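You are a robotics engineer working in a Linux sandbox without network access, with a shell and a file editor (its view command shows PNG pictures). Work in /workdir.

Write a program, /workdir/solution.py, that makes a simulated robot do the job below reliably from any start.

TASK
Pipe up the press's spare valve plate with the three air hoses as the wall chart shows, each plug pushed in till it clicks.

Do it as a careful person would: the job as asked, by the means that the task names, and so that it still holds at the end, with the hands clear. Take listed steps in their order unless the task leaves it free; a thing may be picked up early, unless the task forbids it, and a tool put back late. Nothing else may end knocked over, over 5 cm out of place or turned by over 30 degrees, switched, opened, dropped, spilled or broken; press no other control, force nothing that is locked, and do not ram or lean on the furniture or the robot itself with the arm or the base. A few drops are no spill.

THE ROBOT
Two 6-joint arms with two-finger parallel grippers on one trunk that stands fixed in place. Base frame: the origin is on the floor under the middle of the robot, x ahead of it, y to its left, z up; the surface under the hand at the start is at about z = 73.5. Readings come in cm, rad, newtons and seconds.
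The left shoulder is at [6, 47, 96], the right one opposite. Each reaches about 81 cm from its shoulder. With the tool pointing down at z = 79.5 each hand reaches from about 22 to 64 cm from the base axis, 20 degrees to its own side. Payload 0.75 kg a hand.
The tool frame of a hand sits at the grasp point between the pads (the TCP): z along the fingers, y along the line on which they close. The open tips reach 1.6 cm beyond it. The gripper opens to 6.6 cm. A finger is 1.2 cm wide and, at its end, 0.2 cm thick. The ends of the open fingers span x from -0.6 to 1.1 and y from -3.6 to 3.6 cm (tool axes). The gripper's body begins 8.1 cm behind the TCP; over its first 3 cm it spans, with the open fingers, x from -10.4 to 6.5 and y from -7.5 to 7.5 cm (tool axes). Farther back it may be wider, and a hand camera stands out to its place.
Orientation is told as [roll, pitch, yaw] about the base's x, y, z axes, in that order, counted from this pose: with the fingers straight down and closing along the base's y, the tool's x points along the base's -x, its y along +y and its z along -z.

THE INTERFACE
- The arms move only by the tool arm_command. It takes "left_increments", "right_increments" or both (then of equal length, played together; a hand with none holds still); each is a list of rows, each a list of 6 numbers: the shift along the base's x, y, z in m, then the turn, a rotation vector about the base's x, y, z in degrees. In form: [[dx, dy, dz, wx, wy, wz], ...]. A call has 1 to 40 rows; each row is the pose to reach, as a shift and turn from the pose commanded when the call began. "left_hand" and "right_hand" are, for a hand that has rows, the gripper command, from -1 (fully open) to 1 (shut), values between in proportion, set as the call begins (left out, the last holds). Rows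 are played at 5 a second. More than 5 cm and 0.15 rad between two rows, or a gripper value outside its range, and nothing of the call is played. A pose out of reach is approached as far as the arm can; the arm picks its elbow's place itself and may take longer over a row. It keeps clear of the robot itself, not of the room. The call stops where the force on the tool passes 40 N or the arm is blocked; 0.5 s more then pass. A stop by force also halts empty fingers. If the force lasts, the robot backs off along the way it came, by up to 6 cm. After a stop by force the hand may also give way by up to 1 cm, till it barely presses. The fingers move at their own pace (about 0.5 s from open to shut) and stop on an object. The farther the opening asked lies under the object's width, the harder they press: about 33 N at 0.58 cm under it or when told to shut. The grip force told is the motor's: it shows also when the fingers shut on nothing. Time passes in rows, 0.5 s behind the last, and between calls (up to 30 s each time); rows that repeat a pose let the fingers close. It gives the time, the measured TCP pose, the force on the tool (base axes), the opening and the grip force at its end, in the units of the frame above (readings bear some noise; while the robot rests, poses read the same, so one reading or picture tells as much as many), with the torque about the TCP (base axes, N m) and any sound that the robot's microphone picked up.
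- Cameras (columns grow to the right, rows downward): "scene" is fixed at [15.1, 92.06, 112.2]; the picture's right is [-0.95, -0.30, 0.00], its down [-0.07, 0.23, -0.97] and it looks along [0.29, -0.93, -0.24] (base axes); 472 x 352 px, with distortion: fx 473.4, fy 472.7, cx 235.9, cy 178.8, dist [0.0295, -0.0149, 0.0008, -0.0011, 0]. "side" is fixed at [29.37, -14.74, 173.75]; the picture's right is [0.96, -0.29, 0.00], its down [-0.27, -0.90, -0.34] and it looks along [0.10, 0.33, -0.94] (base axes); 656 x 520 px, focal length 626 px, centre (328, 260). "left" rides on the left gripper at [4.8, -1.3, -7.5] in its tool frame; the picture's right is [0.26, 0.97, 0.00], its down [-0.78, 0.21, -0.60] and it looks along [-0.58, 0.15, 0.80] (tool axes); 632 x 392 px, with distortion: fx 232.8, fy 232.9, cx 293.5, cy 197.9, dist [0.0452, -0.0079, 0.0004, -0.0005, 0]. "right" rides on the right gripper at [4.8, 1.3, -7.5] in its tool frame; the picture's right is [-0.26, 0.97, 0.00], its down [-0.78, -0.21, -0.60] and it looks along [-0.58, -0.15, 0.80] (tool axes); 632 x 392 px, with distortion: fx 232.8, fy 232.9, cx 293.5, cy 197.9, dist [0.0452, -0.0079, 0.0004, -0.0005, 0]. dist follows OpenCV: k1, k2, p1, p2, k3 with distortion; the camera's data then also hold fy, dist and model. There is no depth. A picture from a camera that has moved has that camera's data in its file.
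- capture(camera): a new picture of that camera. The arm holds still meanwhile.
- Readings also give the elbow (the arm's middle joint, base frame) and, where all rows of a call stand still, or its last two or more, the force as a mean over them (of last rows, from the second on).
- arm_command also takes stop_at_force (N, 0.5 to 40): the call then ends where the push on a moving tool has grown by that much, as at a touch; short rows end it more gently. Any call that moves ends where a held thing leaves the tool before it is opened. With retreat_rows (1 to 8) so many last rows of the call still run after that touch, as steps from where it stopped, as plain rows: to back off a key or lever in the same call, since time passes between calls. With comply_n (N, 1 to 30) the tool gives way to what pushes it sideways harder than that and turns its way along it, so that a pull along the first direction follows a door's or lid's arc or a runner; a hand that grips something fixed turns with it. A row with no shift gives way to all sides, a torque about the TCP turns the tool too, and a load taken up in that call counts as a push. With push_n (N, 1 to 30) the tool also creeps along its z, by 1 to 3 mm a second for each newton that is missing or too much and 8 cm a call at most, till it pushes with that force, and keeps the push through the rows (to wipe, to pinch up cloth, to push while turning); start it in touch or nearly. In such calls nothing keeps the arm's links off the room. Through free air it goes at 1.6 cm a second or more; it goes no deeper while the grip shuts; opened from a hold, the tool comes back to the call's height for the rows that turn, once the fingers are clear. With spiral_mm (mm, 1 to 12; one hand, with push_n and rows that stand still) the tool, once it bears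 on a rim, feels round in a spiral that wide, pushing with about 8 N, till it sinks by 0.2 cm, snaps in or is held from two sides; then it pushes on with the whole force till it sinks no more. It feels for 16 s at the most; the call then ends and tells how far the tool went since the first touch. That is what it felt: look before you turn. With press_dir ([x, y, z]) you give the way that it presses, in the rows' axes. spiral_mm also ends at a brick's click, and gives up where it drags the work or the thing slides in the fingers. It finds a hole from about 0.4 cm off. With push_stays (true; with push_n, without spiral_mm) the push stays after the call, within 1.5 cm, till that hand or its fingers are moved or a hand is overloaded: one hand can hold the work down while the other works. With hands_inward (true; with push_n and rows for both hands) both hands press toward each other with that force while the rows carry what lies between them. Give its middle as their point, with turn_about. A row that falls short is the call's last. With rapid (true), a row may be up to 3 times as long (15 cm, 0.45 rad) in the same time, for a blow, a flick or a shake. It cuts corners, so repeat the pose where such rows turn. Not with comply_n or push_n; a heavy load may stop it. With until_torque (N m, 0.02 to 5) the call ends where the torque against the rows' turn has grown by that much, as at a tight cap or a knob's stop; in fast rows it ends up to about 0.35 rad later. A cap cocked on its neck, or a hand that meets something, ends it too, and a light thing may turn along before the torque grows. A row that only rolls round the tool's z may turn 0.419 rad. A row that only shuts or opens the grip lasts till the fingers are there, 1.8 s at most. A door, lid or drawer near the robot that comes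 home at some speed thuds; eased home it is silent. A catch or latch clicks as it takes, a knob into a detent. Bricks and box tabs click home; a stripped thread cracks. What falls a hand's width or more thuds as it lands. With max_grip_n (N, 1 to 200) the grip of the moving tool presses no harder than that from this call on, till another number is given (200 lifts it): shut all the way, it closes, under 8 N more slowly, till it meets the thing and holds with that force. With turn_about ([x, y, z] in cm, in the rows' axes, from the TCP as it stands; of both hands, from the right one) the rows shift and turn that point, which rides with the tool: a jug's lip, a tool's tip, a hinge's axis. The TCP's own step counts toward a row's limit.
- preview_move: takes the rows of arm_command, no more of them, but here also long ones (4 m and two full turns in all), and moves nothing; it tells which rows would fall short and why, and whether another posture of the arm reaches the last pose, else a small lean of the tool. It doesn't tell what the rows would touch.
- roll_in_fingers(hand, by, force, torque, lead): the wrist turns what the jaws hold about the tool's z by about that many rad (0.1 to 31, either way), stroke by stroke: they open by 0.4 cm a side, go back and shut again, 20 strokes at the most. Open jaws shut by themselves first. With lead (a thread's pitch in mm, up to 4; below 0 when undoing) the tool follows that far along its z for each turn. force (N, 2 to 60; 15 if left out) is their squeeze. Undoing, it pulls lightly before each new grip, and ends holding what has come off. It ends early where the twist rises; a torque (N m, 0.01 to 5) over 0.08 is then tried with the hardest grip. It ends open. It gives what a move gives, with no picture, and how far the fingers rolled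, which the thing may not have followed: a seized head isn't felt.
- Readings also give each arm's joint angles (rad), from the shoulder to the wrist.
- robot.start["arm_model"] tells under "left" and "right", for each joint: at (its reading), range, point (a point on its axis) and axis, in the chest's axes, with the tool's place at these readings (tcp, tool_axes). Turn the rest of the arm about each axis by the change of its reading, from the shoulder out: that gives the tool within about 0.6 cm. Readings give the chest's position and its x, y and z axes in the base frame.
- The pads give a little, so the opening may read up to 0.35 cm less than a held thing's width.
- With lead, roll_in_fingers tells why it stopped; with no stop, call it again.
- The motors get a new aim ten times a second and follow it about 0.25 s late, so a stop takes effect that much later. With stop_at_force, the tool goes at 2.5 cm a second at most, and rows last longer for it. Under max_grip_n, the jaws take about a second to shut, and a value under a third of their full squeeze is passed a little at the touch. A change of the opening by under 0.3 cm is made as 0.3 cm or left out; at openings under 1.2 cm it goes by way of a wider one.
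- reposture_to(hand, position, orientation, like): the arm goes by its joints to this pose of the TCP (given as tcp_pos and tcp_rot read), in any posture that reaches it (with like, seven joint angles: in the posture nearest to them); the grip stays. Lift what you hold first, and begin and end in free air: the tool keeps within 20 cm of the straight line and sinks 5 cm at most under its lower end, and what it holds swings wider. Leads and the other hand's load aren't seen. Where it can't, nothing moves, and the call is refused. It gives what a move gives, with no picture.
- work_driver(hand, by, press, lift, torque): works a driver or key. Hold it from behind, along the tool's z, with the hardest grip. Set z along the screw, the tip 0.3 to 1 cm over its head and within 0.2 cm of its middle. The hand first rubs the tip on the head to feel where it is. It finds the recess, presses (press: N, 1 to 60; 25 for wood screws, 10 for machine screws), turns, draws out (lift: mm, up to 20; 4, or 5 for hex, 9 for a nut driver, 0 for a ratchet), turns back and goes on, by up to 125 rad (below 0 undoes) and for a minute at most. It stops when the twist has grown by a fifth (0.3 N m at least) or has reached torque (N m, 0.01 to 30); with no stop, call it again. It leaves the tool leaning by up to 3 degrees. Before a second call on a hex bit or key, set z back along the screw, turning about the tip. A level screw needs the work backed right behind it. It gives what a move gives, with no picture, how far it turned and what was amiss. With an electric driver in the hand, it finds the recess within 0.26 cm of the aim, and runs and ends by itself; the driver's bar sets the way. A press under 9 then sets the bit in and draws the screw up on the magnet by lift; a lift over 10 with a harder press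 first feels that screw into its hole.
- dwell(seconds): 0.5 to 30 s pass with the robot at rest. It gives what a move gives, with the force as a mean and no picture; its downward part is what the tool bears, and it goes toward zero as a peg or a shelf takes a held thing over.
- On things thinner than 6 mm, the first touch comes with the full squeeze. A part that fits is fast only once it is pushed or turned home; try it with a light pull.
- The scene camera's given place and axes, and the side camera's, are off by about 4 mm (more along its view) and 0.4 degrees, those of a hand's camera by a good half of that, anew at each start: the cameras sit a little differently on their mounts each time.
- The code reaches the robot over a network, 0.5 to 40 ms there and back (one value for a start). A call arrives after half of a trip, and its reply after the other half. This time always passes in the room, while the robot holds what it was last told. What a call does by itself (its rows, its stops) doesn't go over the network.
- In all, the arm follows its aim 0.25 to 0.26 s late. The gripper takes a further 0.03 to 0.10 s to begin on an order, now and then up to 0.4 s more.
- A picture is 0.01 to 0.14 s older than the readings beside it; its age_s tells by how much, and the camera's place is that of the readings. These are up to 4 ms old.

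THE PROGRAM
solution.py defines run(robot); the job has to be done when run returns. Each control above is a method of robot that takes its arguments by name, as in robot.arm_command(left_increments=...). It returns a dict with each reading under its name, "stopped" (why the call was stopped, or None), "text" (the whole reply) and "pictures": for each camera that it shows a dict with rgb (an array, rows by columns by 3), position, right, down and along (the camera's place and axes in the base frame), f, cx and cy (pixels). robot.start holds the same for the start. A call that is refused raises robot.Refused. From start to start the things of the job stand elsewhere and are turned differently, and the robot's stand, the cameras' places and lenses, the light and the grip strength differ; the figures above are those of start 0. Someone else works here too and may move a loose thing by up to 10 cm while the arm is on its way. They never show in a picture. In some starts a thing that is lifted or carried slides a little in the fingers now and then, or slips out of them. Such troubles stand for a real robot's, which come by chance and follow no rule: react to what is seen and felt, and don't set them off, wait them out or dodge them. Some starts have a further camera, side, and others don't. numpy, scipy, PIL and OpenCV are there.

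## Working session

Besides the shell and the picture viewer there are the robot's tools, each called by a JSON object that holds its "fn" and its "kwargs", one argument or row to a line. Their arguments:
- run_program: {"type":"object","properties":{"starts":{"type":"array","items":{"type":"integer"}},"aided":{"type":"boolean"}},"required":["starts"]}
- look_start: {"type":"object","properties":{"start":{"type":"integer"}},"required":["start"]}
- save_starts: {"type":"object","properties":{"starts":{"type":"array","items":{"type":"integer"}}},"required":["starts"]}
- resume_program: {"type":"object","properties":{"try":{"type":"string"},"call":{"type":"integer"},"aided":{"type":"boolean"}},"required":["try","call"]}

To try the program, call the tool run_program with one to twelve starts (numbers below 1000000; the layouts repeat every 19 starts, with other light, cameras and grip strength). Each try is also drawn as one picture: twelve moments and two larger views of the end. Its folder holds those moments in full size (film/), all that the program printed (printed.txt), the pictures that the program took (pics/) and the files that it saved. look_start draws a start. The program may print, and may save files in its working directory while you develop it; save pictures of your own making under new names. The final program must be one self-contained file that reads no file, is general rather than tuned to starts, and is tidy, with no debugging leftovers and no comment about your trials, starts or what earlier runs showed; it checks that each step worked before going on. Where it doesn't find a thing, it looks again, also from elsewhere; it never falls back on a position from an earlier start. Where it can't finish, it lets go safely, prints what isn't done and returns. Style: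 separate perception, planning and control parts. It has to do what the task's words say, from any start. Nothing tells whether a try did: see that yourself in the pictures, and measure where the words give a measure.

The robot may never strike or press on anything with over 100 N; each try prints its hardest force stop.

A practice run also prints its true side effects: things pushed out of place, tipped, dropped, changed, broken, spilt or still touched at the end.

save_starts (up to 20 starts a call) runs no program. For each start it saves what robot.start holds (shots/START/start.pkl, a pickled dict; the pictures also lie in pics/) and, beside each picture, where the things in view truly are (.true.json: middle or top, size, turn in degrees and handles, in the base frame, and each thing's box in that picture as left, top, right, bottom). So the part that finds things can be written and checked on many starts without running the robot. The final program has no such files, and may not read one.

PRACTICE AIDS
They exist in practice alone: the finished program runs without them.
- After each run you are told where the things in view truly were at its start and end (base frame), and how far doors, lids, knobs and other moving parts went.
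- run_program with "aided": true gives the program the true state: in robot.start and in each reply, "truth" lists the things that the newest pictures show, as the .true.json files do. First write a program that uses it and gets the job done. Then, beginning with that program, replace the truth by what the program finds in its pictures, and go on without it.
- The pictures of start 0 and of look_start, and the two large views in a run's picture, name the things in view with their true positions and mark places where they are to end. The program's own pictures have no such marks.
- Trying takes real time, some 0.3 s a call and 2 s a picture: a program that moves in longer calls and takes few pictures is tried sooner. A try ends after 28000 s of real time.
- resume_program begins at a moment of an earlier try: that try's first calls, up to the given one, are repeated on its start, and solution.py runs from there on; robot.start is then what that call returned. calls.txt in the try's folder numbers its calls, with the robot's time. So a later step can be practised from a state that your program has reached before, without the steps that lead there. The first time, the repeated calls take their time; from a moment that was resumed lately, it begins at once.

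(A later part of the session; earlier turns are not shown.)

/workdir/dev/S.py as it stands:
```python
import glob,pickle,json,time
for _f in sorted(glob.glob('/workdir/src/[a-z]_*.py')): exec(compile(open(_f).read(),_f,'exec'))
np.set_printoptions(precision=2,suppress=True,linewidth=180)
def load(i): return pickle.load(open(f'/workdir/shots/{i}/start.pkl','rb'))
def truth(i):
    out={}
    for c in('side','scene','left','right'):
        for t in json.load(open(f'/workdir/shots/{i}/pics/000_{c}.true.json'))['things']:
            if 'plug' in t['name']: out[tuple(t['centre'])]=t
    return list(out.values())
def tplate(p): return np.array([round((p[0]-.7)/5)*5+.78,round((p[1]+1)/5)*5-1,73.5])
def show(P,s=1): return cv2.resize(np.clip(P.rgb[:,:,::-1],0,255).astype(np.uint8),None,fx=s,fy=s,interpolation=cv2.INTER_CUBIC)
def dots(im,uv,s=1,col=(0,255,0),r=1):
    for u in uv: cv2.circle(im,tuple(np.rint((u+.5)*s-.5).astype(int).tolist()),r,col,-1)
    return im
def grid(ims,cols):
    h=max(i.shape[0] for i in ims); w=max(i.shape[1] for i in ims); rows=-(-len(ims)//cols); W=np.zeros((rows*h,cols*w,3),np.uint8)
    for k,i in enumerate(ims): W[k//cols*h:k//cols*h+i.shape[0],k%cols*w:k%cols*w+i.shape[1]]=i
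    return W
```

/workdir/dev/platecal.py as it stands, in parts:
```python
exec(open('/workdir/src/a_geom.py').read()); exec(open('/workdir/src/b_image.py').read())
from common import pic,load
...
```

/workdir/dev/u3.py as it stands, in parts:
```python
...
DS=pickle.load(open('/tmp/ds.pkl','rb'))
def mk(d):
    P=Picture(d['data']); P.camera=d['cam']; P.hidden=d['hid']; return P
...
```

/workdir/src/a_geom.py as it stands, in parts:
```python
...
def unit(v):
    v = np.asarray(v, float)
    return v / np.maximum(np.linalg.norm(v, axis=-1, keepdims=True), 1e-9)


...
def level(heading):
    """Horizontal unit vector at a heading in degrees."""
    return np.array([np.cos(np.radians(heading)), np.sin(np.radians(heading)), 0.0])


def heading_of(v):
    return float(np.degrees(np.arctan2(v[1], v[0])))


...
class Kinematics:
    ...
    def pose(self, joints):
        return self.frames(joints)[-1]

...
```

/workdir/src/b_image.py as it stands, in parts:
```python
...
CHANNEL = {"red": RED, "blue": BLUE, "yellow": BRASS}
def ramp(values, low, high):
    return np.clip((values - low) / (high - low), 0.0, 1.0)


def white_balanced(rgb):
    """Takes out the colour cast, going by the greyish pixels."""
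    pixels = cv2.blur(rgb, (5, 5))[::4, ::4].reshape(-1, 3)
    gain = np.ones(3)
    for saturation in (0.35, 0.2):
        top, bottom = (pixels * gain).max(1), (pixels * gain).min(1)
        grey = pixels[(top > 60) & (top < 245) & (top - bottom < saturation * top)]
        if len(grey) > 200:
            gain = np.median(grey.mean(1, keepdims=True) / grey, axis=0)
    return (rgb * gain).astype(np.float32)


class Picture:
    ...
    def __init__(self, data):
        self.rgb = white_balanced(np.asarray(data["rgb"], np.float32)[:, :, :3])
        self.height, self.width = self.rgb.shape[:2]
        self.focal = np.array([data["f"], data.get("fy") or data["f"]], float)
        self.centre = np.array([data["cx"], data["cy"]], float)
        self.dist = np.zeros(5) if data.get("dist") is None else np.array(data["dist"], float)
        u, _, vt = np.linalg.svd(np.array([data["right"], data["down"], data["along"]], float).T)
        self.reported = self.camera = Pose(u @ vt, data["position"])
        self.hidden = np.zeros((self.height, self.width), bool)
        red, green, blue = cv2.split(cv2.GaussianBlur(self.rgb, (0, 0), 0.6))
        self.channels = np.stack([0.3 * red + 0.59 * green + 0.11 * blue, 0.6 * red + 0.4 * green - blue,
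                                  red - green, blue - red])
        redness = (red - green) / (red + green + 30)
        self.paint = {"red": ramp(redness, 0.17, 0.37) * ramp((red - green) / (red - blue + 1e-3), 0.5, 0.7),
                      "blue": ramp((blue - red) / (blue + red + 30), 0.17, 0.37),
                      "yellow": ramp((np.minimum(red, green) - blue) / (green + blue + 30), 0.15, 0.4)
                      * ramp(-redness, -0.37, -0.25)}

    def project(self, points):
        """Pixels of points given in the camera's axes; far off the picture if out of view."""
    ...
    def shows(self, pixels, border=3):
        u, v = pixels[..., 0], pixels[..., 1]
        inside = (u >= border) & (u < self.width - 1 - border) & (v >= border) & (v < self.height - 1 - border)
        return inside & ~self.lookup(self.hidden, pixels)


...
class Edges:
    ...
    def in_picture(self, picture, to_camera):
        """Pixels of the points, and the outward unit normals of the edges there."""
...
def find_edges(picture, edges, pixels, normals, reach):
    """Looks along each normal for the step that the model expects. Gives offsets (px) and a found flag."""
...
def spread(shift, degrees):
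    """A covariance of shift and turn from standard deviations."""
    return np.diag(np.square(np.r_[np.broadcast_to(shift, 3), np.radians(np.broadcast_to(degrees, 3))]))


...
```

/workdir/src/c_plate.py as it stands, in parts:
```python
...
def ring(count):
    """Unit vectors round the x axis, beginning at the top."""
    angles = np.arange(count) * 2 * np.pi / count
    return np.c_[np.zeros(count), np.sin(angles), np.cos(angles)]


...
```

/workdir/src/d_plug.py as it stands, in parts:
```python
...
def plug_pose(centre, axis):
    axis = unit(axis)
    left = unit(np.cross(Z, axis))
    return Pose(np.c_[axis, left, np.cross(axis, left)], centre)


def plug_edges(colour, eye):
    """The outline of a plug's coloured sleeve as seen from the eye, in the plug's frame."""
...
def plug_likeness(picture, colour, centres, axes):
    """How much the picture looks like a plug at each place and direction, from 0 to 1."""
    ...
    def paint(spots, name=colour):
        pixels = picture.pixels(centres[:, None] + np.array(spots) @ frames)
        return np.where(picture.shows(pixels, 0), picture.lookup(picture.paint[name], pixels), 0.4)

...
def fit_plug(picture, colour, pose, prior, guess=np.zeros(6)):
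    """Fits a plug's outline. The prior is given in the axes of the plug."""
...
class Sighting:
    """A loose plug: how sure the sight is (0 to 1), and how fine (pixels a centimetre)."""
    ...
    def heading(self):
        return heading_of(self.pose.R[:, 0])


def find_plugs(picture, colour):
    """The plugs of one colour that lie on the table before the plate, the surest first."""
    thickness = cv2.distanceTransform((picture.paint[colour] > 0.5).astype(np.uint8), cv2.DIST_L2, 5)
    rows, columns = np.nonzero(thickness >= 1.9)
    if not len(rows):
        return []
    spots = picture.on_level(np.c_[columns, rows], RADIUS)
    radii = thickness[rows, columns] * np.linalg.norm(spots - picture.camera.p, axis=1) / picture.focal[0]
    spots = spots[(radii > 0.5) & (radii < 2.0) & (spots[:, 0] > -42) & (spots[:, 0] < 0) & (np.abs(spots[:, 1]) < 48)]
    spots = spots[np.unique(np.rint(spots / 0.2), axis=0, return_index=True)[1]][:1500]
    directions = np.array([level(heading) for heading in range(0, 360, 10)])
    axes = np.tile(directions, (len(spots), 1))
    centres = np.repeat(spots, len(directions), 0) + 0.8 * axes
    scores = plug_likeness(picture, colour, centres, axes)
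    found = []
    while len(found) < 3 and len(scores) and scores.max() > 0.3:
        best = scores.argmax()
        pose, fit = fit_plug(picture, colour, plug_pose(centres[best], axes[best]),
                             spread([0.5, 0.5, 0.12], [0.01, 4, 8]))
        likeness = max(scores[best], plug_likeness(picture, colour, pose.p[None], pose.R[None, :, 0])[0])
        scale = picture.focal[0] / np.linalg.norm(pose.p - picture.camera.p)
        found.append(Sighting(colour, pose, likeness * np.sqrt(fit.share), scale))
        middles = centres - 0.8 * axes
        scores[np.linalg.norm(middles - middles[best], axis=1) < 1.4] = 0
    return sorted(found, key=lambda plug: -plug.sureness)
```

View /workdir/v/false.png

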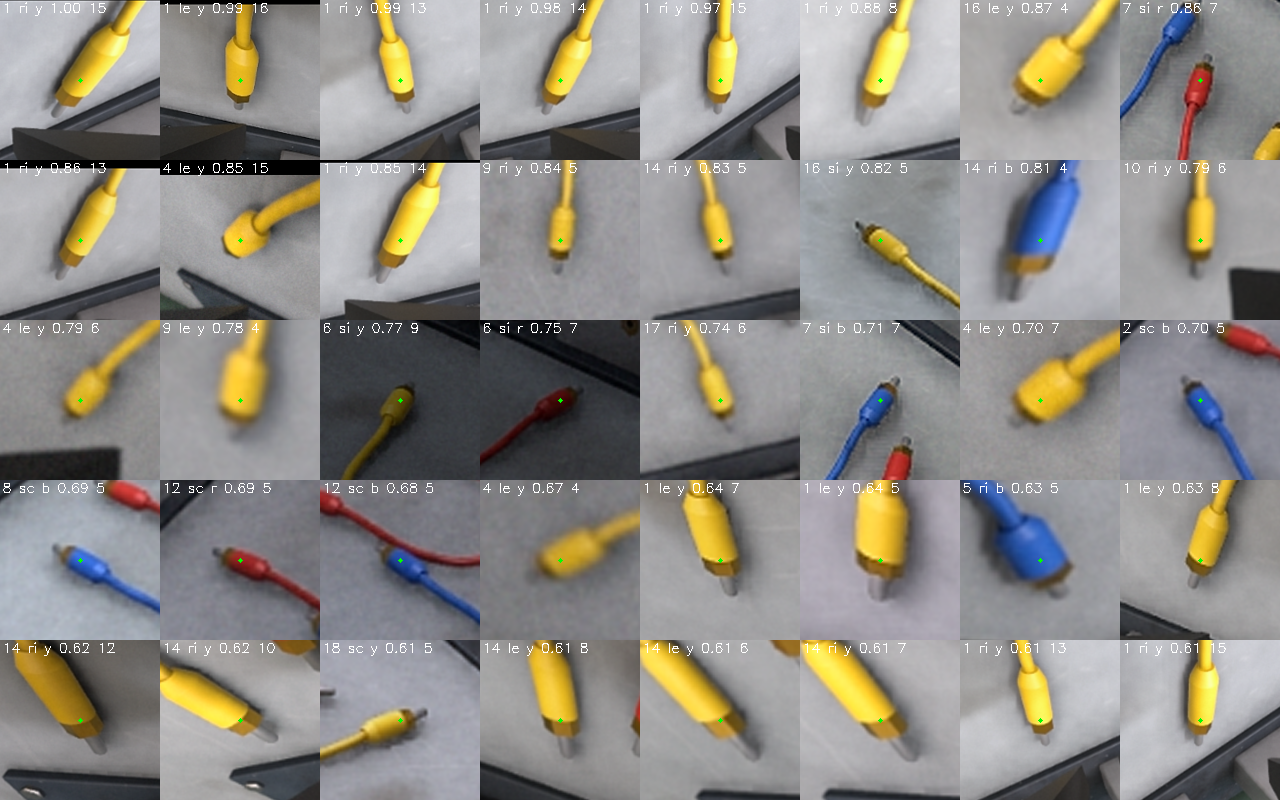

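View /workdir/v/miss.png

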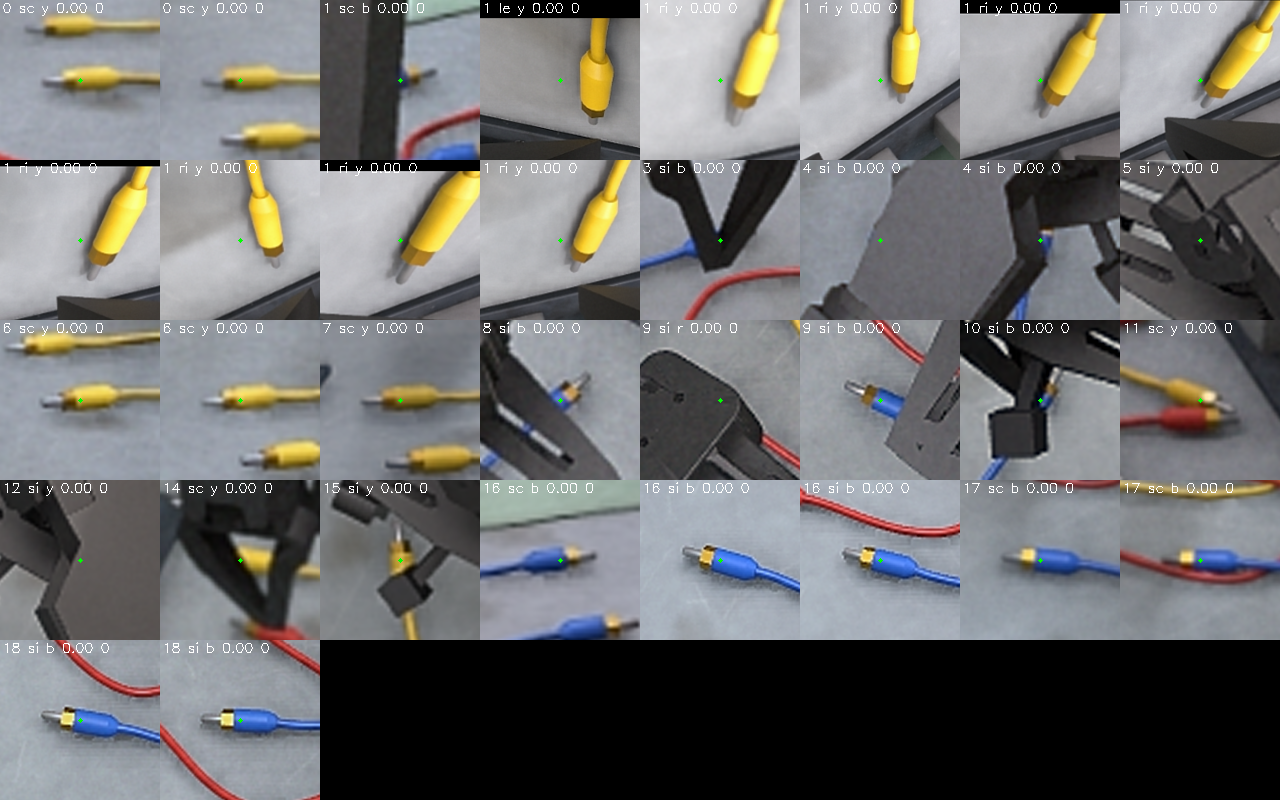

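```bash
cd /workdir/dev; python - <<'E'
from u3 import *
ims=[]
for i,c,col in[(7,'side','red'),(6,'side','red'),(16,'side','blue'),(18,'side','blue'),(2,'scene','blue'),(16,'scene','blue'),(0,'scene','yellow')]:
    d=[d for d in DS if d['i']==i and d['c']==c][0]; P=mk(d)
    print(i,c,col,[(s.pose.p,round(s.heading),round(s.sureness,2)) for s in find_plugs(P,col)],[(t['centre']-d['off'],t['yaw']+90) for t in truth(i) if col in t['name']])
    if len(ims)<4 and i!=7 and i!=18: ims.append(np.hstack([show(P),(255*np.dstack([P.paint['blue'],P.paint['yellow'],P.paint['red']])).astype(np.uint8)])[::2,::2])
cv2.imwrite('../v/a.png',grid(ims,2))
E
```

```text
7 side red [(array([-11.48,  -3.56,   0.76]), 37, np.float64(0.86)), (array([-11.41,  -3.49,   0.67]), 37, np.float64(0.86)), (array([-16.18,   4.27,   0.76]), 28, np.float64(0.85))] [(array([-16.28,   4.2 ,   0.8 ]), 28.0), (array([-11.48,  -3.6 ,   0.7 ]), 36.0)]
6 side red [(array([-9.51, 17.16,  0.76]), 14, np.float64(0.75)), (array([-6.71,  6.48,  0.77]), 15, np.float64(0.75)), (array([-6.48,  6.74,  0.62]), 15, np.float64(0.75))] [(array([-9.58, 17.1 ,  0.7 ]), 15.0), (array([-6.68,  6.5 ,  0.7 ]), 15.0)]
16 side blue [(array([-35.17,   8.79,   0.82]), 90, np.float64(0.36)), (array([-36.  , -44.76,   0.79]), -89, np.float64(0.28)), (array([-35.04,   6.18,   0.77]), -81, np.float64(0.21))] [(array([-16.68,  24.8 ,   0.7 ]), -2.0), (array([-17.08,  13.8 ,   0.7 ]), -2.0)]
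18 side blue [(array([-35.57, -46.26,   0.71]), -122, np.float64(0.27)), (array([-35.63, -44.39,   0.69]), -96, np.float64(0.26))] [(array([-16.08,  15.1 ,   0.7 ]), 0.0), (array([-16.38,   5.7 ,   0.8 ]), 6.0)]
2 scene blue [(array([-15.03,  16.78,   0.75]), -29, np.float64(0.7)), (array([-9.67, 25.57,  0.78]), -33, np.float64(0.7)), (array([-9.6 , 25.48,  0.69]), -32, np.float64(0.7))] [(array([-9.68, 25.6 ,  0.7 ]), -32.0), (array([-15.08,  17.  ,   0.8 ]), -29.0)]
16 scene blue [(array([-17.14,  14.17,   0.81]), 7, np.float64(0.58)), (array([-32.48,  18.31,   0.8 ]), 109, np.float64(0.57)), (array([-31.93,  19.95,   0.72]), 79, np.float64(0.46))] [(array([-16.68,  24.8 ,   0.7 ]), -2.0), (array([-17.08,  13.8 ,   0.7 ]), -2.0)]
0 scene yellow [(array([-11.32, -18.8 ,   0.79]), 57, np.float64(0.42)), (array([ -6.87, -28.97,   0.77]), 69, np.float64(0.38))] [(array([-10.98, -18.5 ,   0.7 ]), 25.0), (array([ -6.38, -28.5 ,   0.7 ]), 25.0)]
```

View /workdir/v/a.png

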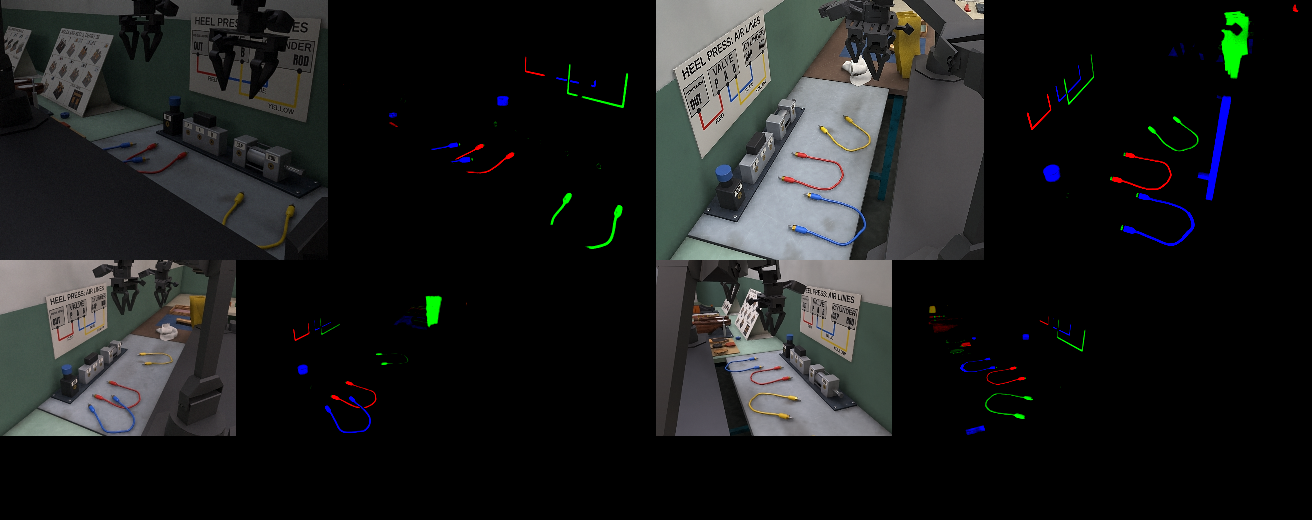

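```bash
cd /workdir; python - <<'E'
s=open('src/b_image.py').read()
s=s.replace('''    """Takes out the colour cast, going by the greyish pixels."""
    pixels = cv2.blur(rgb, (5, 5))[::4, ::4].reshape(-1, 3)
    gain = np.ones(3)
    for saturation in (0.35, 0.2):
        top, bottom = (pixels * gain).max(1), (pixels * gain).min(1)
        grey = pixels[(top > 60) & (top < 245) & (top - bottom < saturation * top)]
        if len(grey) > 200:
            gain = np.median(grey.mean(1, keepdims=True) / grey, axis=0)
''','''    """Evens out the brightness and takes out the colour cast, going by the greyish pixels."""
    pixels = cv2.blur(rgb, (5, 5))[::4, ::4].reshape(-1, 3)
    gain = exposure = np.full(3, np.clip(170 / (np.percentile(pixels.mean(1), 90) + 1), 0.8, 3.0))
    for saturation in (0.35, 0.2):
        top, bottom = (pixels * gain).max(1), (pixels * gain).min(1)
        grey = pixels[(top > 70) & (pixels.max(1) < 245) & (top - bottom < saturation * top)]
        if len(grey) > 200:
            gain = exposure * np.median(grey.mean(1, keepdims=True) / grey, axis=0)
''')
s=s.replace('''        redness = (red - green) / (red + green + 30)
        self.paint = {"red": ramp(redness, 0.17, 0.37) * ramp((red - green) / (red - blue + 1e-3), 0.5, 0.7),
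                      "blue": ramp((blue - red) / (blue + red + 30), 0.17, 0.37),
                      "yellow": ramp((np.minimum(red, green) - blue) / (green + blue + 30), 0.15, 0.4)
                      * ramp(-redness, -0.37, -0.25)}
''','''        span = np.abs(red - blue) + 1
        self.paint = {
            "red": ramp((red - green) / (red + green + 30), 0.17, 0.37) * ramp((red - green) / span, 0.5, 0.7),
            "blue": ramp((blue - red) / (blue + red + 30), 0.17, 0.37) * ramp((blue - green) / span, 0.25, 0.4),
            "yellow": ramp((np.minimum(red, green) - blue) / (green + blue + 30), 0.15, 0.4)
            * ramp((green - blue) / span, 0.3, 0.5)}
''')
open('src/b_image.py','w').write(s)
s=open('src/d_plug.py').read()
s=s.replace('''    rows, columns = np.nonzero(thickness >= 1.9)
''','''    rows, columns = np.nonzero((thickness >= 1.9) & (thickness >= 0.85 * ndimage.maximum_filter(thickness, 5)))
''').replace('(spots[:, 0] > -42)','(spots[:, 0] > -36)').replace('[:1500]','[-2000:]')
s=s[:s.index('    found = []\n')]+'''    found = []
    for _ in range(5):
        if scores.max(initial=0) < 0.3:
            break
        best = scores.argmax()
        pose, fit = fit_plug(picture, colour, plug_pose(centres[best], axes[best]),
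                             spread([0.5, 0.5, 0.12], [0.01, 4, 8]))
        likeness = max(scores[best], plug_likeness(picture, colour, pose.p[None], pose.R[None, :, 0])[0])
        scale = picture.focal[0] / np.linalg.norm(pose.p - picture.camera.p)
        found.append(Sighting(colour, pose, likeness * np.sqrt(fit.share), scale))
        scores[np.linalg.norm(centres - 0.8 * axes - centres[best] + 0.8 * axes[best], axis=1) < 1.2] = 0
    return distinct(found, lambda plug: plug.sureness, 1.4)


def distinct(sightings, merit, gap):
    """Of sightings whose sleeves are closer than the gap, only the best; the best comes first."""
    kept = []
    for plug in sorted(sightings, key=merit, reverse=True):
        if all(np.linalg.norm(plug.sleeve - other.sleeve) > gap for other in kept):
            kept.append(plug)
    return kept


'''
s=s.replace('''        return heading_of(self.pose.R[:, 0])
''','''        return heading_of(self.pose.R[:, 0])

    @property
    def sleeve(self):
        return self.pose(-0.8 * X)
''')
open('src/d_plug.py','w').write(s)
E
cd dev; cat > u5.py <<'E'
import S
from u3 import *
from scipy.optimize import least_squares
V=[]
for d in DS:
    if d['c'] in('left','right'):
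        P=mk(d)
        for col in CHANNEL:
            V+=[(P,s,d) for s in find_plugs(P,col) if s.sureness>.85 and s.scale>13 and abs(s.pose.R[2,0])<.05]
print(len(V))
def setd(x): S.REAR=(x[0],x[1]); S.SHOULDER=(x[2],x[3]); S.RIM=(.35,x[3])
x=np.array([-2.5,.47,-1.8,.75])
for it in range(4):
    setd(x); out={k:[] for k in('rear','taper','shoulder','side','rim')}; B=[];ZZ=[]
    for P,s,d in V:
        base=plug_pose([*s.pose.p[:2],x[3]],level(s.heading)); pose,F=fit_plug(P,s.colour,base,spread([.5,.5,.02],[.01,.3,8]))
        tc=P.camera.inv()@pose; E=plug_edges(s.colour,tc.inv().p); uv,n=E.in_picture(P,tc); o,f=find_edges(P,E,uv,n,3); f&=P.shows(uv)
        r=np.linalg.norm(E.point[:,1:],axis=1); ds=((P.project(tc(E.point+.01*X))-uv)*n).sum(1)/.01; dr=((P.project(tc(E.point+.01*E.point*[0,1,1]/r[:,None]))-uv)*n).sum(1)/.01
        sx=E.point[:,0]; wr=np.clip((x[2]-sx)/(x[2]-x[0]),0,1); ws=np.where(sx<=x[2]+1e-6,1-wr,0)
        A=np.c_[ds*wr,dr*wr,ds*ws,dr*(1-wr),np.ones(len(ds))]; N=np.c_[ds,((P.project(tc(E.point+.01*Y))-uv)*n).sum(1)/.01,((P.project(tc(E.point+.01*np.cross(Z,E.point)))-uv)*n).sum(1)/.01]
        f&=np.abs(o)<2; Q=np.eye(f.sum())-N[f]@np.linalg.pinv(N[f]); B.append((s.colour,Q@A[f],Q@o[f]))
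    for col in list(CHANNEL)+[None]:
        A=np.vstack([b[1] for b in B if col in(None,b[0])]); o=np.concatenate([b[2] for b in B if col in(None,b[0])]); dx=np.linalg.lstsq(A,o,rcond=None)[0]
        if it==3: print(col,(x+dx[:4]).round(3),dx[4],np.std(o-A@dx))
    x=x+dx[:4]
ims=[]
for P,s,d in sorted(V,key=lambda v:-v[1].scale*(1-abs(unit(v[1].pose.p-v[0].camera.p)@v[1].pose.R[:,0])))[:6]:
    pose,F=fit_plug(P,s.colour,s.pose,spread([.5,.5,.02],[.01,.3,8])); u=P.pixels(pose.p); z=420/(6*s.scale); M=np.array([[z,0,210-z*u[0]],[0,z,210-z*u[1]]]); im=cv2.warpAffine(show(P),M,(420,420),flags=cv2.INTER_CUBIC)
    E=plug_edges(s.colour,pose.inv()(P.camera.p)); pts=np.vstack([E.point,1.1*X+.7*ring(16),2.5*X+.1*ring(6),1.9*X+.27*ring(12)]); dots(im,(P.pixels(pose(pts))-u)*z+210); ims.append(im)
cv2.imwrite('../v/a.png',grid(ims,3))
E
python u5.py; python u3.py
```

```text
48
red [-2.46  0.47 -1.85  0.76] -0.5911751479135341 0.177364229283391
blue [-18.97  -7.14  -1.85   0.76] -0.7577784129146831 0.21353744612689476
yellow [ 1.43  2.3  -1.86  0.78] -1.0214866005386611 0.20717853067299158
None [-2.48  0.48 -1.85  0.77] -0.7938300326110267 0.22250409051714176
28.963034629821777 187
scene red hit 38 sure pct [0.54 0.59 0.71] err [ 0.1  -0.17  0.06  0.25] [0.11 0.24 0.04 4.89] miss 0 false 1 [0.25]
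scene blue hit 37 sure pct [0.52 0.57 0.72] err [ 0.06 -0.1   0.05 -0.98] [0.13 0.35 0.04 8.65] miss 1 false 18 [0.58 0.54 0.52 0.51 0.5  0.45]
scene yellow hit 29 sure pct [0.41 0.48 0.62] err [ 0.11 -0.17  0.08 -1.18] [0.23 0.25 0.03 7.64] miss 9 false 12 [0.61 0.55 0.53 0.47 0.44 0.44]
side red hit 37 sure pct [0.66 0.7  0.84] err [ 0.01  0.02  0.05 -0.01] [0.06 0.06 0.04 2.22] miss 1 false 0 []
side blue hit 33 sure pct [0.45 0.62 0.74] err [ 0.    0.03  0.05 -0.04] [0.04 0.09 0.04 2.94] miss 5 false 12 [0.44 0.38 0.36 0.36 0.3  0.28]
side yellow hit 35 sure pct [0.37 0.66 0.83] err [ 0.06 -0.01  0.05 -0.04] [0.2  0.05 0.03 1.85] miss 3 false 1 [0.23]
left red hit 164 sure pct [0.27 0.5  0.86] err [0.02 0.03 0.03 0.32] [0.16 0.06 0.05 3.49] miss 0 false 31 [0.35 0.28 0.26 0.26 0.23 0.22]
left blue hit 132 sure pct [0.36 0.52 0.83] err [0.01 0.03 0.03 0.66] [0.08 0.09 0.04 2.82] miss 0 false 26 [0.33 0.32 0.31 0.3  0.3  0.28]
left yellow hit 161 sure pct [0.32 0.56 0.86] err [ 0.05 -0.01  0.04 -0.31] [0.17 0.05 0.05 2.83] miss 9 false 38 [1.   0.99 0.98 0.97 0.95 0.87]
```

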